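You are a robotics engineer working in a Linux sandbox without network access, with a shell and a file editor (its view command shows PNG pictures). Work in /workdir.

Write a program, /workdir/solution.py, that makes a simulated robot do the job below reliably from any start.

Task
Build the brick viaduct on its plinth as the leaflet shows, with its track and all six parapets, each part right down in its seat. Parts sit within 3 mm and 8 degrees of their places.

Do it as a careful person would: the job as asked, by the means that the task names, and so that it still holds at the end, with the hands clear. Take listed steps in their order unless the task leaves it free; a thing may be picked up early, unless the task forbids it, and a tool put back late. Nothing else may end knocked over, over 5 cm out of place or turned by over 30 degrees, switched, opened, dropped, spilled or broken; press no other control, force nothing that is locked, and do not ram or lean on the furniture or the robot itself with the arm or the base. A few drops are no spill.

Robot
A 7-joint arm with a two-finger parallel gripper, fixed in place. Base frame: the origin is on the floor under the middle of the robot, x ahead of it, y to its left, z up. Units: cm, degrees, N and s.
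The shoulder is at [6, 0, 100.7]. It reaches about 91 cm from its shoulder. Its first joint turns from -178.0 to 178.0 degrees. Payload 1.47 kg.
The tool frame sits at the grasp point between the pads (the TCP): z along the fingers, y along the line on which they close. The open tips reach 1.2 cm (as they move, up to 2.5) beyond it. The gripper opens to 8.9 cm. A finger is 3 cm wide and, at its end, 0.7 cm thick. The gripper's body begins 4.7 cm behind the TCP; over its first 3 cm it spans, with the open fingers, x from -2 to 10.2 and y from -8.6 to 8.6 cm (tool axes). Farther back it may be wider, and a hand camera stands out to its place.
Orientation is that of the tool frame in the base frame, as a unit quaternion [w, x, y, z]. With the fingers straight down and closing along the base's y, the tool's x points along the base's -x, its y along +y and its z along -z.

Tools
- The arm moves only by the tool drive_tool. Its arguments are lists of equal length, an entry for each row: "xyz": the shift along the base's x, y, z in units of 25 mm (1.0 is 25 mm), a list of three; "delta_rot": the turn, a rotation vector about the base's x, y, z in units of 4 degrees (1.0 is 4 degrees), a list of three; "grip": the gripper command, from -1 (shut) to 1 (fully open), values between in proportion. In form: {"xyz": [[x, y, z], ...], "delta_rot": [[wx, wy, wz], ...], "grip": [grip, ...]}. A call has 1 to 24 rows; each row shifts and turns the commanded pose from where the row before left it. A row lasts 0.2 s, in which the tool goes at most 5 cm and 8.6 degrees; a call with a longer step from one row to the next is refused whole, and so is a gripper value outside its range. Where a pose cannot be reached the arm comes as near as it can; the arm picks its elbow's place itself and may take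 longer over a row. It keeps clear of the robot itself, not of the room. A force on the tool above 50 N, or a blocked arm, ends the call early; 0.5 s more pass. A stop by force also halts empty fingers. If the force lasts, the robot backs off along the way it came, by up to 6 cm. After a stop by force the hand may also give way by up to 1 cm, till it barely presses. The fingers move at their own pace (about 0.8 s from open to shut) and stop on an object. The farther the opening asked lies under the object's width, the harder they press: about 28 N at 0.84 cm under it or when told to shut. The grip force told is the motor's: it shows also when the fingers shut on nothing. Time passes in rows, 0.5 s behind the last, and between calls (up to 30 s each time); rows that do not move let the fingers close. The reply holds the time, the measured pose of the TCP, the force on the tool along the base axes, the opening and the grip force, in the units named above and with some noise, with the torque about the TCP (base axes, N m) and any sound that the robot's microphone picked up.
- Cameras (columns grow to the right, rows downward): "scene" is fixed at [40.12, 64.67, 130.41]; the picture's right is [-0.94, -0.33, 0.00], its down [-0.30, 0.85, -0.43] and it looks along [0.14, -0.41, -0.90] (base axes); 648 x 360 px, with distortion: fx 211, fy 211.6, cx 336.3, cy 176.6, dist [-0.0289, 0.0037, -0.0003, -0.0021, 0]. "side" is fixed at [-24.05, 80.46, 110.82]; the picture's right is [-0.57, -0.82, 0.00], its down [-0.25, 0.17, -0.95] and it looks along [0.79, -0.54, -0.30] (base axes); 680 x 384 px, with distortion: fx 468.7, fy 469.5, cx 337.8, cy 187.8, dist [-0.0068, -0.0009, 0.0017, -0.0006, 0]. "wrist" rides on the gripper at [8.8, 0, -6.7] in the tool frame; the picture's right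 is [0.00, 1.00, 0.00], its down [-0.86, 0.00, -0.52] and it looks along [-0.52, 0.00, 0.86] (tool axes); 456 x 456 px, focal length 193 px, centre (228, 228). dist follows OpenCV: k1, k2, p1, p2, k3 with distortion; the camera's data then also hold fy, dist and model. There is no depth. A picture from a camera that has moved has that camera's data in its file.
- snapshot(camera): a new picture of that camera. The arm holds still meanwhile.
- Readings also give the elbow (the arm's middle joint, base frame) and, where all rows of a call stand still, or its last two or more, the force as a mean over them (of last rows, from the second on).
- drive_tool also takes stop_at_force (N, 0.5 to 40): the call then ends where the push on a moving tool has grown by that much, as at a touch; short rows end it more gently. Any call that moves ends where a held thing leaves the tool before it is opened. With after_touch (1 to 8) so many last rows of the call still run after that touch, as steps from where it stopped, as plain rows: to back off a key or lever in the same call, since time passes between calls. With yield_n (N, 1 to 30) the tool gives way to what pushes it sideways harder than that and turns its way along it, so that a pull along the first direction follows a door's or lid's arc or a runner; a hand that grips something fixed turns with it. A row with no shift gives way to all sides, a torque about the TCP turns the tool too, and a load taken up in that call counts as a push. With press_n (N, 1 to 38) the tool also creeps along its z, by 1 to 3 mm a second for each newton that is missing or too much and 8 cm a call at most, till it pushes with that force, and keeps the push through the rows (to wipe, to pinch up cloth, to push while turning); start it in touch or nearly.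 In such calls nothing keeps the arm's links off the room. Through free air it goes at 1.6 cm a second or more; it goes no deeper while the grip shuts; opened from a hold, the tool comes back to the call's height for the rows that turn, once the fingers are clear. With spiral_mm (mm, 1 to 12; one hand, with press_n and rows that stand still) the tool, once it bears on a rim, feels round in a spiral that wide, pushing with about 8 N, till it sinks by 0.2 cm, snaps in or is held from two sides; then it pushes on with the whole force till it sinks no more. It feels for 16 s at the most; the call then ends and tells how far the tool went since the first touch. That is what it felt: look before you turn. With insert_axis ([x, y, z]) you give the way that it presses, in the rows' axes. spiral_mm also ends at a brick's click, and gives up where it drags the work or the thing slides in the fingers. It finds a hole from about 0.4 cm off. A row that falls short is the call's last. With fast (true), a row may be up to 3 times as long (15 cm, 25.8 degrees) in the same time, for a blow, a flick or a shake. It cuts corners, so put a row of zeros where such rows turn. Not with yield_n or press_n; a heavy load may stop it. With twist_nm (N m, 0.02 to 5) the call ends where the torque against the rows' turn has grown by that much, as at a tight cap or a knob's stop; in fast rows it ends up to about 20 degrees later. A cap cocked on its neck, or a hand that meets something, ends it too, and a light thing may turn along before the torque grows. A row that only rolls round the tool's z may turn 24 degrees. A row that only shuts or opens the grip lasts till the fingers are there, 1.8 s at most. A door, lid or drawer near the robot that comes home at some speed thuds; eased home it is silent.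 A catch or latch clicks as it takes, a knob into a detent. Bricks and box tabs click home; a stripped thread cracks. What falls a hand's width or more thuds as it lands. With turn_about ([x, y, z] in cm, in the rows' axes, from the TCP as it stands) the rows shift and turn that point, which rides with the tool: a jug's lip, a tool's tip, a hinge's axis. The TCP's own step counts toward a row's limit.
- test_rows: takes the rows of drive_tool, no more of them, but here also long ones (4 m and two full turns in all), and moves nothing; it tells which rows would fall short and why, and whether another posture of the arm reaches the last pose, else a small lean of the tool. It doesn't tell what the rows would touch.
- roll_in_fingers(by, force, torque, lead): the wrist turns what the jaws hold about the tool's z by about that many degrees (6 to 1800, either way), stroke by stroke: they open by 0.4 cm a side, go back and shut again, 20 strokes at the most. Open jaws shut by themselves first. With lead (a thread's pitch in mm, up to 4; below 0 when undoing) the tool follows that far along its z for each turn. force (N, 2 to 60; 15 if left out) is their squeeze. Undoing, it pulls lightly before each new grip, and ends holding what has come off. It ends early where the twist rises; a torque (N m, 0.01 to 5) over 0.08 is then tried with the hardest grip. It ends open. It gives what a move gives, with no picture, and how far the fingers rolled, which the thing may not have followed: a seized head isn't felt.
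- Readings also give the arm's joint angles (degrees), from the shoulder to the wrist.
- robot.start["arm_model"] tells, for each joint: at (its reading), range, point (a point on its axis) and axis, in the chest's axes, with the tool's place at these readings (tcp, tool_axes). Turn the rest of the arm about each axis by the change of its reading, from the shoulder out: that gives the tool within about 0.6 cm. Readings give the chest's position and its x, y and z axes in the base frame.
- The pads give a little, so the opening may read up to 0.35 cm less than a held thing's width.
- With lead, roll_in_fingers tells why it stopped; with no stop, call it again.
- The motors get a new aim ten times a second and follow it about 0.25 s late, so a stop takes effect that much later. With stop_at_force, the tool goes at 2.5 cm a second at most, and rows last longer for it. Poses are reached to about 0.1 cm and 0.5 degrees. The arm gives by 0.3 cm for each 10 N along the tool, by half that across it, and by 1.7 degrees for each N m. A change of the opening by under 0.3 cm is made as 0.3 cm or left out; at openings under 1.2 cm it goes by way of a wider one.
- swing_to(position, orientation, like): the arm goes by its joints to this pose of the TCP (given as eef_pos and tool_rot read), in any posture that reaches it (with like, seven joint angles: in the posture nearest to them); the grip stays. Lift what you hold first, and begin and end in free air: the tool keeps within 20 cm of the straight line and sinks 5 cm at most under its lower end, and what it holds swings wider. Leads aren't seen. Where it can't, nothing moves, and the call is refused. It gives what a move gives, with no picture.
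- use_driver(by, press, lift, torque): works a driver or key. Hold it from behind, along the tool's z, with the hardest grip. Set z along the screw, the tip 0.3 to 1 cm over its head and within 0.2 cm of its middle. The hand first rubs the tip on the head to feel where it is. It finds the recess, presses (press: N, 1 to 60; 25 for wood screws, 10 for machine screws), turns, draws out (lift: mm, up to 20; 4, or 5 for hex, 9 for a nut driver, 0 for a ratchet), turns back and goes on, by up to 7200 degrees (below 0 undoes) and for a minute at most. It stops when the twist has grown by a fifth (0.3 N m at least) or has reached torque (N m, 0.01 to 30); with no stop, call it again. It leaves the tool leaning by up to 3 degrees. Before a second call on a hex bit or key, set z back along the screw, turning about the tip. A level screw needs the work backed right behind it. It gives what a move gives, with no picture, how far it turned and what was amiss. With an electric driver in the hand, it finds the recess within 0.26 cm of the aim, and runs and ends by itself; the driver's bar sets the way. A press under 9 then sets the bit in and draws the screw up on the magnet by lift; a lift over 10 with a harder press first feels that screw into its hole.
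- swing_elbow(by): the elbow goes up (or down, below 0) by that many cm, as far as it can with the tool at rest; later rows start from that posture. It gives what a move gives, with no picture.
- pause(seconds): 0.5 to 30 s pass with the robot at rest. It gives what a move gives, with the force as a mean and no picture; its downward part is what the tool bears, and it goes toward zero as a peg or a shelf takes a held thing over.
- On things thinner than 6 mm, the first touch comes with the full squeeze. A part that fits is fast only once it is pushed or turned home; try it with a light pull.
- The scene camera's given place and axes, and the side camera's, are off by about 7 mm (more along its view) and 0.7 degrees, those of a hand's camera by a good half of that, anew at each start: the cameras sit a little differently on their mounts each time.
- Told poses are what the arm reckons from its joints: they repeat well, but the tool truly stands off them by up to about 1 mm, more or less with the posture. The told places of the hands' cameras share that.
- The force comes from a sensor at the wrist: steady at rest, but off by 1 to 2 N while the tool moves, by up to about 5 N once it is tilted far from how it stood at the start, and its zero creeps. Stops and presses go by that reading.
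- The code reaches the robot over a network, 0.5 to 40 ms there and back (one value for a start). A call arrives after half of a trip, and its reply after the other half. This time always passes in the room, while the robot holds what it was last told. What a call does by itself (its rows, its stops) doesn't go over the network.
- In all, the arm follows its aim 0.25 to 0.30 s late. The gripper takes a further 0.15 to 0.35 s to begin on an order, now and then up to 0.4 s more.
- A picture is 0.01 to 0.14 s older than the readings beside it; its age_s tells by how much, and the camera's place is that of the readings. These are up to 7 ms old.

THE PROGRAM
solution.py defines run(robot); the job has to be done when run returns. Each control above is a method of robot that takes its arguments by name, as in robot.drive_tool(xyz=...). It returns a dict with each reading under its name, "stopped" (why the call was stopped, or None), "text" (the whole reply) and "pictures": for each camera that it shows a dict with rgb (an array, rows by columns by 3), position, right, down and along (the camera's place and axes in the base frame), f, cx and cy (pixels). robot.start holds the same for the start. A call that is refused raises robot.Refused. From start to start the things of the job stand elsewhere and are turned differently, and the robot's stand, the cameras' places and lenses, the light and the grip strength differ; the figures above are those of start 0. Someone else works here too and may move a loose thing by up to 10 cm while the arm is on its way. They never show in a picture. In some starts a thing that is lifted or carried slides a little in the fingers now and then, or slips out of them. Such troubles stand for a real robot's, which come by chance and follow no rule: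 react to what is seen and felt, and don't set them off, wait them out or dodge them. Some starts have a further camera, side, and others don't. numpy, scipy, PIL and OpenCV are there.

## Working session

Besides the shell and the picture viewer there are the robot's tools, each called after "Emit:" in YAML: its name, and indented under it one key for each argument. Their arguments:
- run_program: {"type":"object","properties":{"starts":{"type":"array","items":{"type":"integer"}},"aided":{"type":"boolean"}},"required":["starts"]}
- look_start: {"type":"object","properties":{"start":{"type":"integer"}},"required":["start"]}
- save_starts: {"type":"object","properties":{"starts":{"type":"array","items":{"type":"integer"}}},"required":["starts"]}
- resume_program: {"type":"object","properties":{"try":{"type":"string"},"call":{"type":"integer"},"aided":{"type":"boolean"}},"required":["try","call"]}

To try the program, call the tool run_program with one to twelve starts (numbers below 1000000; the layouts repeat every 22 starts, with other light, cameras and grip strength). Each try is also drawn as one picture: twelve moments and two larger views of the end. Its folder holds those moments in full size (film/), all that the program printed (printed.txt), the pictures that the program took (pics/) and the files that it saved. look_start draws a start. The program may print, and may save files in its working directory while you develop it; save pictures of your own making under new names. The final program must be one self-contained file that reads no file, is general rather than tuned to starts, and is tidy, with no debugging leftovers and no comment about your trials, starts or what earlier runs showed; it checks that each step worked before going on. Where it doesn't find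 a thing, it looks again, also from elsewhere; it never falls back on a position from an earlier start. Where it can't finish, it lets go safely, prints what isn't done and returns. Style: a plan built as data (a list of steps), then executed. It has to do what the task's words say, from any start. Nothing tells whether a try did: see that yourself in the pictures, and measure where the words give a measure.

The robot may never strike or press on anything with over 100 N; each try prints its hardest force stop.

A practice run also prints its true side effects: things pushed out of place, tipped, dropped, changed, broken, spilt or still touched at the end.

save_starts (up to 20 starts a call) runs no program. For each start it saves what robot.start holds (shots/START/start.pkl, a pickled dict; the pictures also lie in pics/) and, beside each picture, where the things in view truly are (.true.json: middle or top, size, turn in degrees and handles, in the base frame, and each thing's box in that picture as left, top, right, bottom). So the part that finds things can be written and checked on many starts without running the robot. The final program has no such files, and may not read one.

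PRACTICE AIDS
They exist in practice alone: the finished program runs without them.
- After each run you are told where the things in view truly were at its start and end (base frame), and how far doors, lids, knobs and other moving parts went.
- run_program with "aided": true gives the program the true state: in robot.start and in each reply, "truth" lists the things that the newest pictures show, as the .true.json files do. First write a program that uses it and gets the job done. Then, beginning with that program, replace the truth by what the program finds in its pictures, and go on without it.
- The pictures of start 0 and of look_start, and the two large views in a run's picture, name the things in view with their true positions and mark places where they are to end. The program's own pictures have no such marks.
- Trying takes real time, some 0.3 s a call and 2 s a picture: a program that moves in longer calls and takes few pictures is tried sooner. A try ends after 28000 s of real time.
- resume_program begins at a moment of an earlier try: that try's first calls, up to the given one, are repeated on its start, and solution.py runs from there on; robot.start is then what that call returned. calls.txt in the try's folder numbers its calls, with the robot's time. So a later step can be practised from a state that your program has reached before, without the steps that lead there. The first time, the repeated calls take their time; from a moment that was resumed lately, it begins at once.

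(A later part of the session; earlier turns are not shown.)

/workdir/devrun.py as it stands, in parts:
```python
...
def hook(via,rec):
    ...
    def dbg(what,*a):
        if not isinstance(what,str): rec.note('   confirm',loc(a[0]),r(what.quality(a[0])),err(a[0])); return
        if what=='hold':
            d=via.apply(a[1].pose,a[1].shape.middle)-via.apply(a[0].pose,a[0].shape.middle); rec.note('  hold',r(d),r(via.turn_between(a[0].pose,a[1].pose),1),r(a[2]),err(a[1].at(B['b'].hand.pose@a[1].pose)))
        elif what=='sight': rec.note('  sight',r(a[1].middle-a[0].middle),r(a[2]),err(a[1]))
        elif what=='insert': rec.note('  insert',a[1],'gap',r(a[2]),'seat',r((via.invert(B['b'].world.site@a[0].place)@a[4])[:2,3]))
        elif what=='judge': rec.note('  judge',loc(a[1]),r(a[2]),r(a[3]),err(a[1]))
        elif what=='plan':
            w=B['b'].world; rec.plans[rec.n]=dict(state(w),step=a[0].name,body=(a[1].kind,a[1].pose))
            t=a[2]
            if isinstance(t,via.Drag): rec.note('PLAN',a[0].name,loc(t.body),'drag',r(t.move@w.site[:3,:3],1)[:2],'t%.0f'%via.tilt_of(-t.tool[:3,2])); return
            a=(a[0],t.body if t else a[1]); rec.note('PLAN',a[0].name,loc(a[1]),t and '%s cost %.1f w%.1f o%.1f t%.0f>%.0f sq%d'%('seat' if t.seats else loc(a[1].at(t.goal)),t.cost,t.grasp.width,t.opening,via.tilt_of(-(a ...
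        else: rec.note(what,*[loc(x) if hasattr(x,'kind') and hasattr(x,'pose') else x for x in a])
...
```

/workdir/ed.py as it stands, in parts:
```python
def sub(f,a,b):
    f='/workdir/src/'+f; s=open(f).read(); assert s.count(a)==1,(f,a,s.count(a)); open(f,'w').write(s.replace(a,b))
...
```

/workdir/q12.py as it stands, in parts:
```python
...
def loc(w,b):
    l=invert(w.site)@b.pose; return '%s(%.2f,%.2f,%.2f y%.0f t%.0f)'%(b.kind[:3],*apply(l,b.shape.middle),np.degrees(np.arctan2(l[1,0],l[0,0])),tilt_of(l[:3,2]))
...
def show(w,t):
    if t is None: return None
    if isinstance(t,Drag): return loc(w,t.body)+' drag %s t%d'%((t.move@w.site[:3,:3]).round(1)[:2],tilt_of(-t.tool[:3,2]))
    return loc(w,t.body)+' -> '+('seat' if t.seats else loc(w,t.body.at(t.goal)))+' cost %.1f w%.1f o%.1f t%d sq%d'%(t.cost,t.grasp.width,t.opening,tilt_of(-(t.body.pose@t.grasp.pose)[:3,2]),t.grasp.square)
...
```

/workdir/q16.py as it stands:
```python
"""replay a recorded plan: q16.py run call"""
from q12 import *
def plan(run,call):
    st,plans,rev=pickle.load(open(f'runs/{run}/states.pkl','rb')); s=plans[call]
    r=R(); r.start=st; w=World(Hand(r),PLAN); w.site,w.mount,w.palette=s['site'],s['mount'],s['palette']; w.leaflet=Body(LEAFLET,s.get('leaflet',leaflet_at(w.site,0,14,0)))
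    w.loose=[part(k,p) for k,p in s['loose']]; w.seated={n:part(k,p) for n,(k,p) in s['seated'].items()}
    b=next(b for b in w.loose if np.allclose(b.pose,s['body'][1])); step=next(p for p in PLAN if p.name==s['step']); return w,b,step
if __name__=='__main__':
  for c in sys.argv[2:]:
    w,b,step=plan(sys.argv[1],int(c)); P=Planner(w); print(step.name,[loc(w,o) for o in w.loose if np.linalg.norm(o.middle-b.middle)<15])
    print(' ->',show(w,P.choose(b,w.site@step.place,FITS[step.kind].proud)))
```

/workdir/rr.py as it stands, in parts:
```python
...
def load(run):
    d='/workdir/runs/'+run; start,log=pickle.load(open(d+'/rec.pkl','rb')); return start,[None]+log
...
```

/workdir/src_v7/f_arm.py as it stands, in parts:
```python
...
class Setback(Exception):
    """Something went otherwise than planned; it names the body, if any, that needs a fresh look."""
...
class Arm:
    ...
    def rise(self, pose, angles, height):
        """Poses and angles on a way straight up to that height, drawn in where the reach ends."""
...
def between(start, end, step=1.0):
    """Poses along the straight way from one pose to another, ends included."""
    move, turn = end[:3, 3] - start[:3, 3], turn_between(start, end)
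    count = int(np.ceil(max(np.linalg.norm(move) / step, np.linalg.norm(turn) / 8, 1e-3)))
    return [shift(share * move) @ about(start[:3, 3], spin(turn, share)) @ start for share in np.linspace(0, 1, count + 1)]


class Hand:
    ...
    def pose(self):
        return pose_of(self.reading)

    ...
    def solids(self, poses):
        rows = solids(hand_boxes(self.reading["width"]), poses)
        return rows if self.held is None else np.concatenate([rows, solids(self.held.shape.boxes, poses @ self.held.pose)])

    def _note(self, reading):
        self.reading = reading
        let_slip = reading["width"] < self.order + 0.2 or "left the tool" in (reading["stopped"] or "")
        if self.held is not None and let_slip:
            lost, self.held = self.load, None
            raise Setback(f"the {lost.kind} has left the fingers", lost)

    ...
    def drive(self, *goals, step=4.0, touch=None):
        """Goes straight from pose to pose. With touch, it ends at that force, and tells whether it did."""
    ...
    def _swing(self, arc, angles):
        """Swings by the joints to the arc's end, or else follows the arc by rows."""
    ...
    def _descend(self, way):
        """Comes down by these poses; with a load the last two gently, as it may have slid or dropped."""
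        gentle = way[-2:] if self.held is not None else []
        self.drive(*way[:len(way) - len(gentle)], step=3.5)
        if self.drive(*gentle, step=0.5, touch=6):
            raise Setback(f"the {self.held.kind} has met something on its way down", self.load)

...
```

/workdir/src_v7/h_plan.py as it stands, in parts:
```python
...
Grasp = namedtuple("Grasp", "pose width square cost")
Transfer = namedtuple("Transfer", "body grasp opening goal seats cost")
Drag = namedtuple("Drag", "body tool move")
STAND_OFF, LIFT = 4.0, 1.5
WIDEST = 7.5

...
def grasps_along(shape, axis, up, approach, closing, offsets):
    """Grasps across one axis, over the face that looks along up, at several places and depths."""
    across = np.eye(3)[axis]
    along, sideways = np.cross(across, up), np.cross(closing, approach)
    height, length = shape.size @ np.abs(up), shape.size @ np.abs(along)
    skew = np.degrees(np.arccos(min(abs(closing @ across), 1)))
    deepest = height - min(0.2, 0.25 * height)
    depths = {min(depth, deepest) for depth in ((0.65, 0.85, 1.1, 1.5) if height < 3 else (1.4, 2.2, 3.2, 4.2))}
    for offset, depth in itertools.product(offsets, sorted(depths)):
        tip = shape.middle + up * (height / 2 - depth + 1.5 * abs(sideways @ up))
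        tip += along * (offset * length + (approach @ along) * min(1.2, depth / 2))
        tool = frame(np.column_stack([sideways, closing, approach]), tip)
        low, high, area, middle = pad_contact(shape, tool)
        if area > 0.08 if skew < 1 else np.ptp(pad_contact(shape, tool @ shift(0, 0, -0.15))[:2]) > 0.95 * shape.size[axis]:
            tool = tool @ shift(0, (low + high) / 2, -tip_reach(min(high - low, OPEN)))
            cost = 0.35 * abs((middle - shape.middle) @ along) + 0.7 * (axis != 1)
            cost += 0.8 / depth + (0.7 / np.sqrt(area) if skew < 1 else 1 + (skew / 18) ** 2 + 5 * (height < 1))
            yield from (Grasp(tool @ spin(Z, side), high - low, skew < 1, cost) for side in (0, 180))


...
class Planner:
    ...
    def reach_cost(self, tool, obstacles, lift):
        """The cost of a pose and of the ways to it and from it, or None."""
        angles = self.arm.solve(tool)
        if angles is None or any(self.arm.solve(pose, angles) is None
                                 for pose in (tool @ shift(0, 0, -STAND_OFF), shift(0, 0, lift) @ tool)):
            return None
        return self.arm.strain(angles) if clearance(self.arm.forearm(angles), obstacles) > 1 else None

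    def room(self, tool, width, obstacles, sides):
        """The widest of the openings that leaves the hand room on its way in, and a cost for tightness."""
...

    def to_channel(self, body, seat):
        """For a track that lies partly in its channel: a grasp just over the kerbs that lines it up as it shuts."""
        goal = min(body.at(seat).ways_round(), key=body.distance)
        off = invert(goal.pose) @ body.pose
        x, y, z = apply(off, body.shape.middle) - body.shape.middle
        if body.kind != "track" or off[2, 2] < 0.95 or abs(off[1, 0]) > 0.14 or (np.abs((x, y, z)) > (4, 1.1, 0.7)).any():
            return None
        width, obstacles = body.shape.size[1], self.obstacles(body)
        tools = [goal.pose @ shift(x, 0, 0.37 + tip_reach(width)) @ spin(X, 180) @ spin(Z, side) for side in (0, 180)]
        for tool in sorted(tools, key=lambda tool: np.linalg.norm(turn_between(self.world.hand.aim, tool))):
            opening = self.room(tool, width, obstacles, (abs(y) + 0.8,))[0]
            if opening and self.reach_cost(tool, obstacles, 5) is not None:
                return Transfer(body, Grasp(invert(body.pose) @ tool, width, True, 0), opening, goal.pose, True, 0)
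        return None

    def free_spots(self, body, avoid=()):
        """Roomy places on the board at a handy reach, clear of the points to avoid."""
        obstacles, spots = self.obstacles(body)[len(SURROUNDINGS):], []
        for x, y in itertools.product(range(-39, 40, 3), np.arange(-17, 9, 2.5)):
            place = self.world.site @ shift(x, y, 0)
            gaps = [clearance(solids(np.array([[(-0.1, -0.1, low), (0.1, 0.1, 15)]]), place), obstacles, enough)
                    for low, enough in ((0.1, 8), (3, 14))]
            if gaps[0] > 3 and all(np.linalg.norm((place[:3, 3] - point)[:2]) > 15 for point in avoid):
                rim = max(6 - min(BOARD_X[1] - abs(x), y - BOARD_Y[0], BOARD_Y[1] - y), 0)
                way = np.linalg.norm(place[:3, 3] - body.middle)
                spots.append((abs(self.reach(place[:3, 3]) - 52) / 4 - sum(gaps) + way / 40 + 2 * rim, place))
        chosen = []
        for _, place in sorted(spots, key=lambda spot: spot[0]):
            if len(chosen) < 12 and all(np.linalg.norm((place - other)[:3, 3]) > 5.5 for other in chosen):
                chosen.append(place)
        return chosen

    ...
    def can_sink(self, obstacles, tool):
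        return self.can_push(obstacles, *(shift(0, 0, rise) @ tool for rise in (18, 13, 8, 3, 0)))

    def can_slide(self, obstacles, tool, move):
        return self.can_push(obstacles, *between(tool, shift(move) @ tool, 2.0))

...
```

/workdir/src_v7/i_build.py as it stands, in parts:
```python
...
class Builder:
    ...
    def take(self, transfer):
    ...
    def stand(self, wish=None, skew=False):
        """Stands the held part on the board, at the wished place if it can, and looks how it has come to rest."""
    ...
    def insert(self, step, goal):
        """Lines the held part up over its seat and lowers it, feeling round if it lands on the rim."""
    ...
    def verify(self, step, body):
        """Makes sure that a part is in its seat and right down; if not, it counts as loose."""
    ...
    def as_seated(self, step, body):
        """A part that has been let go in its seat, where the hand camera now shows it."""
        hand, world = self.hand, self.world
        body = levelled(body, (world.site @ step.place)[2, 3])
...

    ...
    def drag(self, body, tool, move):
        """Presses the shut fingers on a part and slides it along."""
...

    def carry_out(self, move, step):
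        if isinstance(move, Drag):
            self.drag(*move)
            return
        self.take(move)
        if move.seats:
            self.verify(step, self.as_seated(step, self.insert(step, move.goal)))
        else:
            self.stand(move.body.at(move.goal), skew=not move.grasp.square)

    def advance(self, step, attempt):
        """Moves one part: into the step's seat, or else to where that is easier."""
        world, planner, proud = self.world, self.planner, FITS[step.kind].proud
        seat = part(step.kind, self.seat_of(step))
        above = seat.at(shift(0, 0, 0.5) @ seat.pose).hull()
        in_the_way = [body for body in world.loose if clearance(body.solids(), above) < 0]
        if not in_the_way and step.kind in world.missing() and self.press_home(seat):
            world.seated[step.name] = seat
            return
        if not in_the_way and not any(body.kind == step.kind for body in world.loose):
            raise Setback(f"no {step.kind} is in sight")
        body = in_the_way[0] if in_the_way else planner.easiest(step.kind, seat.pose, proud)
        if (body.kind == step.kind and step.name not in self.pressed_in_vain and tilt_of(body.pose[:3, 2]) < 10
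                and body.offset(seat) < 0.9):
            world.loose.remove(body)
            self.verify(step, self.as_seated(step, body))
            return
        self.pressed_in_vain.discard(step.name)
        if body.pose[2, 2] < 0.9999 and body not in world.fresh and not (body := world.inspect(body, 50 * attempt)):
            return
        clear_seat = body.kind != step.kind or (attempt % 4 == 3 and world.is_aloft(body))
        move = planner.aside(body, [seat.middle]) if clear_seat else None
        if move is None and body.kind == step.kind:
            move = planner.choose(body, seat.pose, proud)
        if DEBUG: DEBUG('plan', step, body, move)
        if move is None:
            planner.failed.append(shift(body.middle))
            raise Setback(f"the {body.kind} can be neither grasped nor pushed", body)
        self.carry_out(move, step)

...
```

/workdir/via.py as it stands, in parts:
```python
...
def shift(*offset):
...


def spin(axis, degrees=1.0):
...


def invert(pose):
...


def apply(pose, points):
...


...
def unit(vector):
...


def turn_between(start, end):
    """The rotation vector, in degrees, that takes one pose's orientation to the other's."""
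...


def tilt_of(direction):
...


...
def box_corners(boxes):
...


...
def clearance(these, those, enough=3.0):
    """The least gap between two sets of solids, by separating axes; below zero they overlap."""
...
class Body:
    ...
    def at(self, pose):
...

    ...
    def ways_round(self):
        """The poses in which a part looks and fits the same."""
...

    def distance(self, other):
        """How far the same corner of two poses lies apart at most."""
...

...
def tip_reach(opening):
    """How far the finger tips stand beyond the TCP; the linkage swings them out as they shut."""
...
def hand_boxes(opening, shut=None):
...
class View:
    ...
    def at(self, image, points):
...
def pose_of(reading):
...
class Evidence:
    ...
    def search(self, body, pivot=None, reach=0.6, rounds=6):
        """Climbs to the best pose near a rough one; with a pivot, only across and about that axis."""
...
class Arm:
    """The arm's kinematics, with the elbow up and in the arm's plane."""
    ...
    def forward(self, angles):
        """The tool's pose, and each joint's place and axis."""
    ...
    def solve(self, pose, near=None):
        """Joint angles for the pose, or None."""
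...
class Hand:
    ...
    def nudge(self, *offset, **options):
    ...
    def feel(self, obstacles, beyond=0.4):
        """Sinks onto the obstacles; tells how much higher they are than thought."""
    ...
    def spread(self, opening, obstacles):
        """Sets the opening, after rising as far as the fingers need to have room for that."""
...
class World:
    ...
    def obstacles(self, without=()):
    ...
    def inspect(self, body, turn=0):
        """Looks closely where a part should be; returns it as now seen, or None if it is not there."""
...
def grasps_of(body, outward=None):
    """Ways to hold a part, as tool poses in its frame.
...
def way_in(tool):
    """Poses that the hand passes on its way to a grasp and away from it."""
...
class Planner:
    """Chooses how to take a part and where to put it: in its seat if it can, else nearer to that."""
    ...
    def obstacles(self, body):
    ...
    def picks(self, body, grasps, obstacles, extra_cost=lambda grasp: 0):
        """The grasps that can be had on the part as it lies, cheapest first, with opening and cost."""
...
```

```bash
cd /workdir && python - <<'E'
import rr
s,log=rr.load('029_start21')
for i in (780,781,782,783,784,789,791,792,793):
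    o=log[i][2]; print(i,o.get('joint angles'),o.get('elbow'),o['text'][:500].replace('\n',' | ') if i in (782,783) else '')
print(s['arm_model']['range'])
print(log[989][2]['joint angles'],log[991][2]['joint angles'])
E
```

```text
780 [-17.9, 71.0, 60.4, 79.1, -6.3, 85.6, -114.3] [34.6, -4.4, 107.8] 
781 [-17.3, 72.3, 59.5, 78.7, -6.9, 84.8, -115.2] [34.78, -4.2, 107.1] 
782 [-17.2, 74.1, 60.1, 77.3, -9.0, 84.0, -115.5] [34.89, -4.2, 106.21] t: 1211.2 | eef_pos: [48.18, 32.2, 79.2] | tool_rot: [-0.461, 0.227, 0.848, 0.131] | wrist_force: [0.3, -0.1, -0.4] | ft_torque: [0.03, 0.03, 0.02] | width: 1.73 | grip_force: 28.1 | joint angles: [-17.2, 74.1, 60.1, 77.3, -9.0, 84.0, -115.5] | elbow: [34.89, -4.2, 106.21] | joints allow a turn about the tool's z of: [320.0, -80.0] | the forearm leant on something, up to 37 N | chest position: [-0.04, -0.01, 100.71] | chest axes: [[1.0, 0.0, 0.0003], [0.0, 1.0, 0.0001], [-0.0003, -0.0001, 1.0]] | hardest press of base, t
783 [-17.8, 73.0, 60.5, 78.8, -7.9, 84.9, -114.5] [34.81, -4.38, 106.81] t: 1212.3 | eef_pos: [47.35, 32.12, 80.21] | tool_rot: [-0.472, 0.227, 0.843, 0.123] | wrist_force: [-0.1, 0.6, -0.6] | ft_torque: [-0.01, 0.02, 0.07] | width: 1.73 | grip_force: 28.1 | joint angles: [-17.8, 73.0, 60.5, 78.8, -7.9, 84.9, -114.5] | elbow: [34.81, -4.38, 106.81] | joints allow a turn about the tool's z of: [320.0, -80.0] | the forearm leant on something, up to 37 N | chest position: [-0.01, -0.0, 100.71] | chest axes: [[1.0, 0.0, 0.0], [0.0, 1.0, 0.0], [0.0, 0.0, 1.0]] | hardest press of base, trunk or arm
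784 [-18.5, 71.3, 61.5, 79.2, -7.0, 85.9, -113.5] [34.48, -4.7, 107.7] 
789 [22.7, 16.7, 3.7, 135.5, 95.9, 49.4, -146.5] [18.29, 5.49, 127.2] 
791 [22.7, 17.5, 3.8, 135.3, 96.4, 49.4, -147.2] [18.59, 5.69, 127.09] 
792 [25.3, 20.0, 0.9, 134.7, 98.2, 50.4, -149.6] [19.49, 6.51, 126.4] 
793 [25.2, 21.9, 1.0, 134.1, 99.2, 50.5, -151.3] [20.32, 6.8, 125.9] 
[[-175.0, 175.0], [-116.0, 118.0], [-175.0, 175.0], [-3.0, 181.0], [-175.0, 175.0], [-95.0, 178.0], [-175.0, 175.0]]
[64.3, -30.3, -84.1, 164.1, 40.2, -23.7, 22.1] [33.6, -26.8, -53.0, 167.5, 49.6, -12.3, 18.6]
```

```bash
cd /workdir && python - <<'E'
import rr,glob,os,re
import numpy as np
s,log=rr.load('029_start21')
for i in range(762,784):
    n,k,o=log[i]
    if isinstance(o,str): print(i,n,np.round(k['like']),o[:300]); continue
    if n!='snapshot': print(i,n,len(k.get('xyz',[])),np.round(k.get('like',[])),o['eef_pos'],o.get('joint angles'))
print(log[783][2]['text'])
for d in sorted(glob.glob('runs/02[2-9]*')):
    if not os.path.exists(d+'/rec.pkl'): continue
    s,log=rr.load(d[5:]); L=[];J=[];ref=0;sw=0
    for i,e in enumerate(log):
        if not e: continue
        sw+=e[0]=='swing_to'
        if isinstance(e[2],str): ref+=1; continue
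        if re.search('leant|struck|bump|touched',e[2]['text']): L.append((i,re.findall(r'[^\n]*(?:leant|struck|bump|touched)[^\n]*',e[2]['text'])[0][:60]))
        if 'joint angles' in e[2]: J.append(abs(e[2]['joint angles'][2]))
    J=np.array(J); print(d[5:],len(log),'swings',sw,'refused',ref,'j3>25:',(J>25).sum(),'max',J.max(),L[:3])
E
```

```text
762 drive_tool 1 [] [55.5, -42.5, 85.9] [-40.6, 42.0, 0.0, 74.5, -0.1, 63.4, -40.7]
763 swing_to 0 [-45.  32.   0. 107.  31.  20. 145.] [52.06, -44.55, 81.22] [-42.8, 32.4, -2.0, 107.1, 33.1, 20.5, 144.3]
765 drive_tool 1 [] [52.05, -44.56, 81.21] [-42.8, 32.4, -2.0, 107.0, 33.1, 20.5, 144.2]
766 drive_tool 10 [] [53.7, -45.18, 77.63] [-42.9, 39.2, -0.8, 102.4, 34.4, 18.2, 143.2]
767 drive_tool 1 [] [53.69, -45.17, 77.61] [-42.9, 39.2, -0.8, 102.4, 34.4, 18.2, 143.2]
768 drive_tool 4 [] [53.64, -45.13, 79.14] [-42.1, 37.2, -2.0, 102.8, 33.8, 19.8, 144.2]
769 drive_tool 2 [] [53.56, -45.18, 81.07] [-41.1, 35.0, -3.5, 103.1, 32.8, 22.0, 145.5]
771 drive_tool 7 [] [53.57, -45.17, 101.13] [-34.8, 19.6, -13.7, 92.8, 21.4, 47.3, 159.0]
772 swing_to [  18.   38.    0.   68.   44.  113. -129.] it found no way there; nothing moved
773 drive_tool 24 [] [64.75, -18.66, 97.47] [-34.9, 25.6, 12.3, 85.7, 18.9, 66.0, 71.2]
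774 drive_tool 24 [] [62.44, 9.34, 97.47] [-31.4, 36.8, 39.3, 78.4, 13.8, 83.5, -14.8]
775 drive_tool 24 [] [48.89, 30.77, 100.74] [-21.2, 57.0, 68.9, 71.8, 2.8, 98.8, -96.2]
776 drive_tool 2 [] [47.44, 32.13, 101.08] [-19.4, 59.0, 71.0, 71.0, 1.9, 100.4, -102.8]
777 drive_tool 5 [] [47.42, 32.14, 88.26] [-19.6, 66.1, 64.4, 79.0, -3.5, 89.6, -110.8]
778 drive_tool 12 [] [47.36, 32.15, 82.2] [-18.0, 70.6, 60.7, 79.2, -6.0, 85.8, -114.1]
780 drive_tool 2 [] [47.37, 32.16, 81.7] [-17.9, 71.0, 60.4, 79.1, -6.3, 85.6, -114.3]
781 drive_tool 5 [] [47.41, 32.13, 80.19] [-17.3, 72.3, 59.5, 78.7, -6.9, 84.8, -115.2]
782 drive_tool 17 [] [48.18, 32.2, 79.2] [-17.2, 74.1, 60.1, 77.3, -9.0, 84.0, -115.5]
783 drive_tool 2 [] [47.35, 32.12, 80.21] [-17.8, 73.0, 60.5, 78.8, -7.9, 84.9, -114.5]
t: 1212.3
eef_pos: [47.35, 32.12, 80.21]
tool_rot: [-0.472, 0.227, 0.843, 0.123]
wrist_force: [-0.1, 0.6, -0.6]
ft_torque: [-0.01, 0.02, 0.07]
width: 1.73
grip_force: 28.1
joint angles: [-17.8, 73.0, 60.5, 78.8, -7.9, 84.9, -114.5]
elbow: [34.81, -4.38, 106.81]
joints allow a turn about the tool's z of: [320.0, -80.0]
the forearm leant on something, up to 37 N
chest position: [-0.01, -0.0, 100.71]
chest axes: [[1.0, 0.0, 0.0], [0.0, 1.0, 0.0], [0.0, 0.0, 1.0]]
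hardest press of base, trunk or arm so far: 37 N
024_start110 917 swings 240 refused 0 j3>25: 0 max 23.4 []
024_start111 787 swings 102 refused 4 j3>25: 0 max 20.0 []
024_start119 950 swings 237 refused 1 j3>25: 12 max 59.0 []
024_start123 630 swings 82 refused 0 j3>25: 1 max 28.7 []
025_start11 1224 swings 241 refused 4 j3>25: 10 max 31.8 []
025_start16 986 swings 144 refused 1 j3>25: 10 max 35.6 []
025_start5 811 swings 144 refused 0 j3>25: 0 max 19.1 []
025_start7 671 swings 90 refused 1 j3>25: 0 max 24.5 []
026_start0 718 swings 106 refused 1 j3>25: 0 max 23.3 []
026_start122 672 swings 92 refused 2 j3>25: 29 max 68.2 []
026_start14 578 swings 77 refused 0 j3>25: 3 max 25.4 []
026_start17 682 swings 84 refused 1 j3>25: 9 max 74.4 []
026_start5 587 swings 74 refused 1 j3>25: 11 max 55.9 []
026_start6 662 swings 93 refused 1 j3>25: 10 max 61.8 []
026_start8 708 swings 109 refused 0 j3>25: 0 max 11.5 []
026_start9 914 swings 148 refused 1 j3>25: 1 max 28.5 []
027_start110 1466 swings 335 refused 1 j3>25: 8 max 43.1 []
027_start119 1469 swings 361 refused 1 j3>25: 2 max 107.4 []
027_start18 1607 swings 326 refused 2 j3>25: 12 max 46.3 []
027_start21 1501 swings 402 refused 2 j3>25: 1 max 27.4 []
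029_start110 1387 swings 335 refused 1 j3>25: 10 max 31.7 []
029_start119 1268 swings 231 refused 3 j3>25: 9 max 31.2 []
029_start18 1525 swings 464 refused 0 j3>25: 2 max 32.0 []
029_start21 1170 swings 190 refused 3 j3>25: 25 max 107.7 [(782, 'the forearm leant on something, up to 37 N'), (783, 'the forearm leant on something, up to 37 N')]
```

```bash
cd /workdir && python - <<'E'
import rr,glob,os,re
import numpy as np
R=lambda a:np.round(a).astype(int).tolist()
for d in sorted(glob.glob('runs/02[4-9]*')):
    if not os.path.exists(d+'/rec.pkl'): continue
    s,log=rr.load(d[5:])
    for i,e in enumerate(log):
        if e and isinstance(e[2],str):
            j=i-1
            while 'joint angles' not in log[j][2]: j-=1
            o=log[j][2]; print(d[5:],i,R(o['joint angles']),'>',R(e[1]['like']),R(o['eef_pos']),R(e[1]['position']),e[2][:40])
print('--- big j3 after swings')
for d in sorted(glob.glob('runs/02[4-9]*')):
    if not os.path.exists(d+'/rec.pkl'): continue
    s,log=rr.load(d[5:]); M=[]
    for i,e in enumerate(log):
        if e and e[0]=='swing_to' and not isinstance(e[2],str):
            M.append(np.abs(np.array(e[2]['joint angles'])-e[1]['like']).max())
    print(d[5:],np.percentile(M,[50,90,99,100]).round())
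E
```

```text
024_start111 271 [1, 60, 2, 43, -2, 43, -141] > [55, 14, 0, 112, 41, 32, 150] [89, 3, 96] [38, 53, 96] it found no way there; nothing moved
024_start111 623 [7, 10, 5, 101, -20, 60, -114] > [85, 41, 0, 69, -54, 116, 127] [63, 6, 102] [31, 47, 102] it found no way there; nothing moved
024_start111 651 [57, -10, 2, 142, -125, 15, -46] > [38, 14, 0, 105, -37, 62, 101] [31, 43, 96] [56, 25, 96] it found no way there; nothing moved
024_start111 691 [-6, 55, -1, 53, 2, 37, 6] > [54, -6, 0, 141, -97, 7, -76] [88, -9, 94] [31, 43, 93] it found no way there; nothing moved
024_start119 756 [68, -23, 4, 155, 36, 22, 128] > [7, 25, 0, 102, 122, 8, -127] [18, 40, 94] [74, 5, 94] it found no way there; nothing moved
025_start11 599 [93, 21, -6, 125, 39, -13, -27] > [69, 43, 0, 74, 45, 75, 67] [17, 62, 90] [15, 64, 90] it found no way there; nothing moved
025_start11 625 [77, 8, 2, 116, -109, 3, 110] > [26, 12, 0, 98, 30, 83, 64] [12, 62, 102] [45, 32, 101] it found no way there; nothing moved
025_start11 719 [90, 9, 3, 127, -13, 38, 58] > [119, 22, 0, 119, -55, 64, 136] [6, 49, 86] [-3, 48, 83] it found no way there; nothing moved
025_start11 1187 [82, -14, 10, 143, -108, 17, -58] > [55, 5, 0, 112, -33, 72, 113] [4, 49, 98] [42, 32, 98] it found no way there; nothing moved
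025_start16 797 [17, 10, 0, 98, 29, 86, 41] > [102, 1, 0, 121, -63, 72, 117] [48, 25, 102] [14, 49, 102] it found no way there; nothing moved
025_start7 75 [70, 44, 2, 44, 17, 84, 115] > [38, 16, 0, 86, -20, 77, -92] [22, 68, 105] [55, 29, 105] it found no way there; nothing moved
026_start0 212 [0, 56, -4, 48, 18, 43, 156] > [74, 42, 0, 68, -46, 75, -76] [88, 0, 95] [39, 59, 95] it found no way there; nothing moved
026_start122 498 [-18, 48, -5, 45, 10, 79, 144] > [26, 6, 0, 107, -11, 64, -105] [73, -23, 99] [54, 20, 99] it found no way there; nothing moved
026_start122 605 [-31, 54, 0, 55, 47, 66, 88] > [63, -5, 0, 141, 92, 9, -101] [76, -26, 92] [32, 42, 92] it found no way there; nothing moved
026_start17 292 [15, 54, -2, 45, -35, 68, 75] > [63, 1, 0, 120, -147, -15, 139] [82, 7, 97] [22, 50, 97] it found no way there; nothing moved
026_start5 204 [-11, 53, -3, 50, 3, 52, 106] > [68, 21, 0, 95, -27, 68, -148] [83, -17, 95] [36, 49, 95] it found no way there; nothing moved
026_start6 567 [4, 33, -7, 71, 18, 62, 136] > [84, 6, 0, 149, 12, -45, -5] [75, 3, 101] [16, 55, 101] it found no way there; nothing moved
026_start9 302 [3, 31, -2, 102, 48, 34, 93] > [0, 35, 0, 102, 137, 19, -147] [70, 8, 84] [74, 0, 83] it found no way there; nothing moved
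027_start110 54 [1, 32, 1, 81, 22, 90, 43] > [4, 53, 0, 68, 54, 115, -134] [58, 11, 92] [54, 24, 93] it found no way there; nothing moved
027_start119 178 [74, 15, 1, 99, -18, 79, 127] > [70, -7, 0, 140, -85, 44, -60] [26, 46, 96] [34, 41, 97] it found no way there; nothing moved
027_start18 54 [40, -13, 1, 149, 41, 54, 59] > [39, 16, 0, 134, 78, 81, -149] [25, 30, 88] [22, 42, 90] it found no way there; nothing moved
027_start18 1504 [10, 20, -8, 92, 11, 50, 156] > [69, -6, 0, 138, 90, 59, -128] [70, 6, 101] [7, 50, 101] it found no way there; nothing moved
027_start21 55 [-13, -14, 0, 150, 38, 59, 54] > [-18, 16, 0, 134, 68, 87, -151] [39, 3, 88] [45, 11, 90] it found no way there; nothing moved
027_start21 438 [57, 56, 1, 60, -24, 104, -29] > [37, 19, 0, 124, -148, 9, 153] [42, 39, 83] [48, 34, 81] it found no way there; nothing moved
029_start110 498 [1, 56, -7, 49, 20, 43, 156] > [69, 25, 0, 97, -55, 43, -90] [88, 0, 95] [39, 59, 96] it found no way there; nothing moved
029_start119 144 [38, 6, 1, 104, -8, 70, 87] > [12, -18, 0, 143, -59, 22, -103] [47, 30, 101] [54, 8, 101] it found no way there; nothing moved
029_start119 580 [42, 19, 3, 90, -17, 88, -83] > [94, 22, 0, 106, -63, 92, 131] [46, 30, 98] [25, 47, 98] it found no way there; nothing moved
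029_start119 960 [60, 35, 2, 87, -22, 66, -64] > [93, 35, 0, 106, -64, 85, 144] [41, 49, 86] [25, 47, 86] it found no way there; nothing moved
029_start21 132 [32, 23, 3, 117, -132, 5, 134] > [46, 18, 0, 123, -84, 31, -61] [52, 36, 83] [50, 37, 85] it found no way there; nothing moved
029_start21 772 [-35, 20, -14, 93, 21, 47, 159] > [18, 38, 0, 68, 44, 113, -129] [54, -45, 101] [47, 32, 101] it found no way there; nothing moved
029_start21 1097 [-36, 2, -1, 108, 26, 89, -129] > [35, -18, 0, 142, -112, 5, -65] [45, -16, 102] [42, 32, 102] it found no way there; nothing moved
--- big j3 after swings
024_start110 [1. 4. 6. 9.]
024_start111 [1. 4. 7. 8.]
024_start119 [ 2.  7. 12. 65.]
024_start123 [ 2.  7. 15. 29.]
025_start11 [ 2.  7. 18. 32.]
025_start16 [ 2.  6. 10. 16.]
025_start5 [ 1.  4. 13. 19.]
025_start7 [ 1.  4.  7. 17.]
026_start0 [2. 4. 5. 5.]
026_start122 [ 1.  4. 11. 13.]
026_start14 [ 2.  8. 23. 25.]
026_start17 [ 2.  4.  7. 11.]
026_start5 [ 2.  6. 13. 14.]
026_start6 [1. 4. 7. 8.]
026_start8 [ 1.  5. 10. 46.]
026_start9 [ 1.  5. 28. 80.]
027_start110 [ 1.  3.  8. 13.]
027_start119 [  2.   5.  16. 118.]
027_start18 [ 3.  6. 11. 22.]
027_start21 [ 2.  6. 14. 18.]
029_start110 [1. 3. 6. 7.]
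029_start119 [ 2.  6. 11. 12.]
029_start18 [ 2.  6. 11. 32.]
029_start21 [ 2.  6. 14. 23.]
```

```bash
cd /workdir && cat > q26.py <<'E'
import rr,glob,os,re,sys
import numpy as np
from via import *
R=lambda a:np.round(a).astype(int).tolist()
for d in sorted(glob.glob('runs/'+sys.argv[1])):
    if not os.path.exists(d+'/rec.pkl'): continue
    s,log=rr.load(d[5:]); A=Arm(s); last=-9
    for i,e in enumerate(log):
        if e and not isinstance(e[2],str) and 'joint angles' in e[2] and e[0]!='snapshot':
            o=e[2]; a=np.array(o['joint angles'])
            if e[0]=='swing_to':
                like=np.array(e[1]['like']); low=A.forward(like)[1][3][2]-A.forward(a)[1][3][2]
                if low>2 or np.abs(a-like).max()>30: print(d[5:],i,'swing',R(a),R(like),'elbow lower by %.1f'%low)
            elif abs(a[2])>25:
                b=A.solve(pose_of(o))
                if b is not None and (low:=A.forward(b)[1][3][2]-A.forward(a)[1][3][2])>3:
                    if i-last>3: print(d[5:],i,'drive',R(a),R(b),'lower by %.1f'%low)
                    last=i
E
python q26.py '02[4-9]*'
```

```text
024_start119 216 swing [8, 36, -1, 72, -13, 49, 31] [33, 9, 0, 109, -37, 60, 96] elbow lower by 7.5
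024_start119 760 drive [52, 43, -55, 108, 131, 33, -110] [6, 30, 0, 101, 137, 12, -142] lower by 3.4
025_start11 487 swing [63, 2, 32, 132, -45, 76, 138] [94, 2, 0, 132, -44, 76, 137] elbow lower by -0.0
026_start5 212 drive [28, 42, 48, 100, -61, 69, -124] [66, 31, 0, 103, -33, 52, -139] lower by 3.0
026_start6 571 drive [120, 55, -40, 140, 5, -70, 35] [83, 45, 0, 139, 8, -74, 1] lower by 3.6
026_start8 584 swing [-30, 26, 1, 82, -21, 64, -109] [-16, -7, 0, 128, -23, 56, -93] elbow lower by 5.6
026_start9 196 swing [15, 27, -2, 80, 1, 73, -64] [28, 11, 0, 104, 0, 66, -107] elbow lower by 4.1
026_start9 722 swing [10, 25, 0, 80, 8, 81, 53] [90, 46, 0, 62, -51, 122, 128] elbow lower by -7.8
027_start119 109 swing [41, 1, 9, 100, 0, 79, -3] [14, 22, 0, 73, 0, 85, -121] elbow lower by -4.1
029_start18 564 swing [62, 2, 32, 132, -45, 77, 138] [94, 1, 0, 132, -44, 76, 137] elbow lower by 0.0
029_start21 775 drive [-21, 57, 69, 72, 3, 99, -96] [16, 38, 0, 69, 43, 112, -121] lower by 5.6
029_start21 984 drive [87, -36, -98, 159, 43, -34, 22] [-13, 4, 0, 144, 137, 8, -55] lower by 5.5
```

```bash
cd /workdir && python - <<'E'
from ed import *
between('f_arm.py','    def _swing(self, arc, angles):','    def _descend(',
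'''    def _swing(self, arc):
        """Swings by the joints along an arc of poses and angles: at one go, else in halves, else by rows."""
        goal, angles = arc[-1]
        x, y, z, w = Rotation.from_matrix(goal[:3, :3]).as_quat()
        try:
            reading = self.robot.swing_to(position=list(goal[:3, 3]), orientation=[w, x, y, z], like=list(angles))
        except self.robot.Refused:
            if len(arc) > 3:
                self._swing(arc[:len(arc) // 2])
                self._swing(arc[len(arc) // 2:])
            else:
                self.drive(*(pose for pose, _ in arc), step=3.5)
            return
        self.aim = pose_of(reading) if reading["stopped"] else goal
        self._note(reading)
        if reading["stopped"]:
            raise Setback("a swing was stopped")

    def travel(self, goal, obstacles):
        """Swings to a pose, rising first and sinking last no more than the obstacles need."""
        if (final := self.arm.solve(goal)) is None:
            raise Setback("a pose is out of reach")
        lowest = min(self.aim[2, 3], goal[2, 3])
        for height in lowest + np.arange(0, 37, 4):
            up, down = self.arm.rise(self.aim, self.angles, height), self.arm.rise(goal, final, height)
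            start, end = up[-1][1], down[-1][1]
            count = int(np.abs(end - start).max() / 4) + 3
            arc = [(self.arm.forward(angles)[0], angles) for angles in np.linspace(start, end, count)[:-1]] + down[-1:]
            if clearance(self.solids(np.array([pose for pose, _ in arc])), obstacles) > (2.0 if count > 8 else 1.2):
                self.drive(*(pose for pose, _ in up[1:]), step=3.5)
                self._swing(arc[1:])
                self._descend([pose for pose, _ in down[-2::-1]])
                return
        raise Setback("there is no free way")

''')
E
sh mk.sh; cat > q27.py <<'E'
from q16 import *
for c in (1031,1040,1059,1068):
    w,b,step=plan('029_start119',c); P=Planner(w); O=P.obstacles(b); print(loc(w,b))
    l=invert(w.site)@b.pose; print(apply(l,box_corners(b.shape.hull))[:4,1:].round(2).tolist())
    res=[]
    for g in grasps_of(b):
        t=b.pose@g.pose
        for up in (0,0.1,0.2):
            res.append((round(clearance(solids(hand_boxes(g.width+0.7,g.width),t@shift(0,0,-up)),O,0.5),2),up,round(g.width,2),round(tilt_of(-t[:3,2]))))
    for up in (0,0.1,0.2): print(sorted([r for r in res if r[1]==up],reverse=True)[:4])
E
python q27.py
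```

```text
par(-0.08,-1.71,13.55 y0 t74)
[[-2.61, 13.61], [-0.98, 14.07], [-2.46, 13.05], [-0.82, 13.51]]
[(np.float64(-0.05), 0, np.float64(1.7), 25), (np.float64(-0.05), 0, np.float64(1.7), 25), (np.float64(-0.05), 0, np.float64(1.7), 18), (np.float64(-0.05), 0, np.float64(1.7), 18)]
[(np.float64(0.04), 0.1, np.float64(1.7), 25), (np.float64(0.04), 0.1, np.float64(1.7), 25), (np.float64(0.04), 0.1, np.float64(1.7), 18), (np.float64(0.04), 0.1, np.float64(1.7), 18)]
[(np.float64(0.14), 0.2, np.float64(1.7), 18), (np.float64(0.14), 0.2, np.float64(1.7), 18), (np.float64(0.14), 0.2, np.float64(1.7), 18), (np.float64(0.14), 0.2, np.float64(1.7), 18)]
par(-0.07,-1.70,13.58 y0 t74)
[[-2.6, 13.62], [-0.97, 14.1], [-2.44, 13.06], [-0.81, 13.55]]
[(np.float64(-0.05), 0, np.float64(1.7), 46), (np.float64(-0.05), 0, np.float64(1.7), 36), (np.float64(-0.05), 0, np.float64(1.7), 36), (np.float64(-0.05), 0, np.float64(1.7), 26)]
[(np.float64(0.05), 0.1, np.float64(1.7), 19), (np.float64(0.05), 0.1, np.float64(1.7), 19), (np.float64(0.04), 0.1, np.float64(1.7), 26), (np.float64(0.04), 0.1, np.float64(1.7), 26)]
[(np.float64(0.14), 0.2, np.float64(1.7), 19), (np.float64(0.14), 0.2, np.float64(1.7), 19), (np.float64(0.14), 0.2, np.float64(1.7), 19), (np.float64(0.14), 0.2, np.float64(1.7), 19)]
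par(0.08,-1.72,13.54 y-0 t74)
[[-2.58, 13.58], [-0.94, 14.04], [-2.42, 13.02], [-0.78, 13.48]]
[(np.float64(-0.07), 0, np.float64(1.7), 46), (np.float64(-0.07), 0, np.float64(1.7), 35), (np.float64(-0.07), 0, np.float64(1.7), 35), (np.float64(-0.07), 0, np.float64(1.7), 25)]
[(np.float64(0.03), 0.1, np.float64(1.7), 18), (np.float64(0.03), 0.1, np.float64(1.7), 18), (np.float64(0.02), 0.1, np.float64(1.7), 25), (np.float64(0.02), 0.1, np.float64(1.7), 25)]
[(np.float64(0.13), 0.2, np.float64(1.7), 18), (np.float64(0.13), 0.2, np.float64(1.7), 18), (np.float64(0.12), 0.2, np.float64(1.7), 19), (np.float64(0.12), 0.2, np.float64(1.7), 19)]
par(0.06,-1.70,13.61 y-1 t74)
[[-2.56, 13.65], [-0.92, 14.11], [-2.4, 13.09], [-0.76, 13.56]]
[(np.float64(-0.01), 0, np.float64(1.7), 46), (np.float64(-0.01), 0, np.float64(1.7), 35), (np.float64(-0.01), 0, np.float64(1.7), 35), (np.float64(-0.01), 0, np.float64(1.7), 25)]
[(np.float64(0.09), 0.1, np.float64(1.7), 19), (np.float64(0.09), 0.1, np.float64(1.7), 19), (np.float64(0.08), 0.1, np.float64(1.7), 25), (np.float64(0.08), 0.1, np.float64(1.7), 25)]
[(np.float64(0.19), 0.2, np.float64(1.7), 19), (np.float64(0.19), 0.2, np.float64(1.7), 19), (np.float64(0.18), 0.2, np.float64(1.7), 25), (np.float64(0.18), 0.2, np.float64(1.7), 25)]
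```

```bash
cd /workdir && python - <<'E'
from ed import *
sub('h_plan.py','''Drag = namedtuple("Drag", "body tool move")
''','''Drag = namedtuple("Drag", "body tool move")
Push = namedtuple("Push", "body tool move")
''')
sub('h_plan.py','''    depths = {min(depth, deepest) for depth in ((0.65, 0.85, 1.1, 1.5) if height < 3 else (1.4, 2.2, 3.2, 4.2))}
    for offset, depth in itertools.product(offsets, sorted(depths)):
''','''    depths = (0.25, 0.65) if height < 0.6 else (0.65, 0.85, 1.1, 1.5) if height < 3 else (1.4, 2.2, 3.2, 4.2)
    for offset, depth in itertools.product(offsets, np.unique(np.minimum(depths, deepest))):
''')
between('h_plan.py','    def to_channel(','    def free_spots(',
'''    def to_channel(self, body, seat):
        """For a track in its channel: a push on its end if it lies flat, else a grasp that lines it up as it shuts."""
        goal = min(body.at(seat).ways_round(), key=body.distance)
        off = invert(goal.pose) @ body.pose
        x, y, z = apply(off, body.shape.middle) - body.shape.middle
        if body.kind != "track" or off[2, 2] < 0.95 or abs(off[1, 0]) > 0.14 or max(abs(x) / 4, abs(y), abs(z)) > 1:
            return None
        (length, width, _), obstacles = body.shape.size, self.obstacles(body)
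        turns = sorted((goal.pose @ spin(X, 180) @ spin(Z, side) for side in (0, 180)),
                       key=lambda turn: np.linalg.norm(turn_between(self.world.hand.aim, turn)))
        along = goal.pose[:3, 0] * np.sign(x)
        if abs(x) > 0.15 and body.distance(goal.at(goal.pose @ shift(x, 0, 0))) < 0.3:
            for turn in turns:
                tool = shift((abs(x) + length / 2 + 2.0) * along + (0.2 + tip_reach(0)) * Z) @ turn
                move = -(abs(x) + 0.55) * along
                if self.can_sink(self.world.obstacles(), tool) and self.can_slide(obstacles, tool, move):
                    return Push(body, tool, move)
        for turn in turns:
            tool = shift(abs(x) * along + (0.37 + tip_reach(width)) * Z) @ turn
            opening = self.room(tool, width, obstacles, (abs(y) + 0.8,))[0]
            if opening and self.reach_cost(tool, obstacles, 5) is not None:
                return Transfer(body, Grasp(invert(body.pose) @ tool, width, True, 0), opening, goal.pose, True, 0)
        return None

''')
between('i_build.py','    def carry_out(','    def advance(',
'''    def push(self, body, tool, move):
        """Sets the shut fingers down behind a part and pushes it along, just clear of the ground."""
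        hand, world = self.hand, self.world
        self.planner.failed.append(body.pose)
        hand.spread(0, world.obstacles())
        hand.travel(shift(0, 0, 3) @ tool, world.obstacles())
        if abs(hand.feel(world.obstacles())) < 0.25:
            hand.nudge(0, 0, 0.25)
            hand.nudge(move, step=0.2, touch=4)
            hand.nudge(-0.4 * unit(move))
        hand.nudge(0, 0, 3)
        world.inspect(body)

    def carry_out(self, move, step):
        if isinstance(move, Drag):
            self.drag(*move)
        elif isinstance(move, Push):
            self.push(*move)
        elif move.seats:
            self.take(move)
            self.verify(step, self.as_seated(step, self.insert(step, move.goal)))
        else:
            self.take(move)
            self.stand(move.body.at(move.goal), skew=not move.grasp.square)

''')
E
sed -i 's/isinstance(t,via.Drag)/isinstance(t,(via.Drag,via.Push))/' devrun.py; sed -i 's/isinstance(t,Drag)/isinstance(t,(Drag,Push))/' q12.py; sh mk.sh; python q16.py 029_start119 1031 1040 1059 1068; grep -n "PLAN.*track" runs/029_start110/diag.txt | cut -c1-150
```

```text
near middle parapet ['par(-0.08,-1.71,13.55 y0 t74)']
 -> par(-0.08,-1.71,13.55 y0 t74) -> par(-33.00,-2.00,0.48 y135 t74) cost 27.0 w2.3 o4.1 t6 sq0
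near middle parapet ['par(-0.07,-1.70,13.58 y0 t74)']
 -> par(-0.07,-1.70,13.58 y0 t74) -> par(-33.00,-2.00,0.48 y-45 t74) cost 26.8 w3.2 o5.0 t6 sq0
near middle parapet ['par(0.08,-1.72,13.54 y-0 t74)']
 -> par(0.08,-1.72,13.54 y-0 t74) -> par(-33.00,-2.00,0.48 y-45 t74) cost 27.0 w2.3 o4.1 t6 sq0
near middle parapet ['par(0.06,-1.70,13.61 y-1 t74)']
 -> par(0.06,-1.70,13.61 y-1 t74) -> par(-33.00,-2.00,0.48 y134 t74) cost 26.7 w3.1 o4.9 t6 sq0
700:1080 1712 PLAN left track tra(-8.46,-15.44,1.08 y-0 t0) seat cost 2.6 w2.5 o4.3 t0>0 sq1
723:1105 1745 PLAN left track tra(-6.03,0.68,13.52 y1 t6) seat cost 0.0 w2.5 o5.3 t0>6 sq1
764:1142 1809 PLAN left track tra(-6.05,-0.06,13.34 y-0 t1) seat cost 0.0 w2.5 o4.3 t0>1 sq1
806:1181 1869 PLAN left track tra(-6.05,0.05,13.28 y0 t1) seat cost 0.0 w2.5 o4.1 t0>1 sq1
848:1220 1933 PLAN left track tra(-6.04,0.03,13.33 y0 t1) seat cost 0.0 w2.5 o4.2 t0>1 sq1
890:1260 1988 PLAN left track tra(-6.04,0.03,13.34 y-0 t1) seat cost 0.0 w2.5 o4.2 t0>1 sq1
932:1299 2046 PLAN left track tra(-6.09,0.06,13.31 y0 t2) seat cost 0.0 w2.5 o4.1 t0>2 sq1
974:1339 2112 PLAN left track tra(-6.11,0.08,13.31 y0 t1) seat cost 0.0 w2.5 o4.2 t0>1 sq1
1016:1378 2171 PLAN left track tra(-6.13,0.09,13.32 y-0 t1) seat cost 0.0 w2.5 o4.2 t0>1 sq1
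```

```bash
cd /workdir && python q16.py 029_start110 1105 1142 1181 1299 1378; cat > q27.py <<'E'
from q16 import *
for c in (1031,1068):
    w,b,step=plan('029_start119',c); P=Planner(w); O=P.obstacles(b); print(loc(w,b))
    res=[]
    for g in grasps_of(b):
        t=b.pose@g.pose
        res.append((round(float(clearance(solids(hand_boxes(g.width+0.7,g.width),t),O,0.5)),2),round(float(clearance(solids(hand_boxes(g.width+0.7,g.width),way_in(t)),O,0.5)),2),round(float(g.width),2),round(tilt_of(-t[:3,2])),round(float(g.cost),1)))
    print(len(res),sorted(res,reverse=True)[:10])
    print([(g.square,round(float(a),1),round(float(e),1)) for g,o,a,e in P.picks(b,grasps_of(b),O)])
E
python q27.py
```

```text
left track ['tra(-6.03,0.68,13.52 y1 t6)']
 -> tra(-6.03,0.68,13.52 y1 t6) -> seat cost 0.0 w2.5 o5.5 t0 sq1
left track ['tra(-6.05,-0.06,13.34 y-0 t1)']
 -> tra(-6.05,-0.06,13.34 y-0 t1) drag [-1.3 -0. ] t0
left track ['tra(-6.05,0.05,13.28 y0 t1)']
 -> tra(-6.05,0.05,13.28 y0 t1) drag [-1.3 -0. ] t0
left track ['tra(-6.09,0.06,13.31 y0 t2)']
 -> tra(-6.09,0.06,13.31 y0 t2) drag [-1.3 -0. ] t0
left track ['tra(-6.13,0.09,13.32 y-0 t1)']
 -> tra(-6.13,0.09,13.32 y-0 t1) drag [-1.2 -0. ] t0
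par(-0.08,-1.71,13.55 y0 t74)
350 [(0.13, 0.13, 1.7, 18, 7.1), (0.13, 0.13, 1.7, 18, 7.1), (0.13, 0.13, 1.7, 18, 6.4), (0.13, 0.13, 1.7, 18, 6.4), (0.12, 0.12, 1.7, 19, 6.5), (0.12, 0.12, 1.7, 19, 6.5), (0.12, 0.12, 1.7, 18, 6.0), (0.12, 0.12, 1.7, 18, 6.0), (0.12, 0.12, 1.7, 16, 5.8), (0.12, 0.12, 1.7, 16, 5.8)]
[(np.True_, 4.9, 0.6), (np.True_, 4.9, 0.6), (np.True_, 5.5, 0.6), (np.True_, 5.5, 0.6), (np.True_, 6.0, 0.6), (np.True_, 6.0, 0.6), (np.True_, 6.2, 0.6), (np.True_, 6.2, 0.6), (np.True_, 6.3, 0.6), (np.True_, 6.3, 0.6), (np.True_, 6.3, 0.6), (np.True_, 6.3, 0.6), (np.True_, 6.3, 0.6), (np.True_, 6.3, 0.6), (np.True_, 6.7, 0.6), (np.True_, 6.7, 0.6), (np.True_, 6.7, 0.6), (np.True_, 6.7, 0.6), (np.True_, 6.8, 0.6), (np.True_, 6.8, 0.6), (np.True_, 7.3, 0.6), (np.True_, 7.3, 0.6)]
par(0.06,-1.70,13.61 y-1 t74)
350 [(0.17, 0.17, 1.7, 19, 7.4), (0.17, 0.17, 1.7, 19, 7.4), (0.17, 0.17, 1.7, 19, 6.7), (0.17, 0.17, 1.7, 19, 6.7), (0.16, 0.16, 1.7, 19, 6.5), (0.16, 0.16, 1.7, 19, 6.5), (0.16, 0.16, 1.7, 19, 6.0), (0.16, 0.16, 1.7, 19, 6.0), (0.16, 0.16, 1.7, 19, 6.0), (0.16, 0.16, 1.7, 19, 6.0)]
[(np.True_, 4.9, 0.5), (np.True_, 4.9, 0.5), (np.True_, 5.5, 0.5), (np.True_, 5.5, 0.5), (np.True_, 5.5, 0.5), (np.True_, 5.5, 0.5), (np.True_, 6.0, 0.5), (np.True_, 6.0, 0.5), (np.True_, 6.0, 0.5), (np.True_, 6.0, 0.5), (np.True_, 6.2, 0.5), (np.True_, 6.2, 0.5), (np.True_, 6.3, 0.5), (np.True_, 6.3, 0.5), (np.True_, 6.3, 0.5), (np.True_, 6.3, 0.5), (np.True_, 6.3, 0.5), (np.True_, 6.3, 0.5), (np.True_, 6.7, 0.5), (np.True_, 6.7, 0.5), (np.True_, 6.7, 0.5), (np.True_, 6.7, 0.5), (np.True_, 6.8, 0.5), (np.True_, 6.8, 0.5), (np.True_, 7.0, 0.5), (np.True_, 7.0, 0.5), (np.True_, 7.3, 0.5), (np.True_, 7.3, 0.5), (np.True_, 7.7, 0.5), (np.True_, 7.7, 0.5)]
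```

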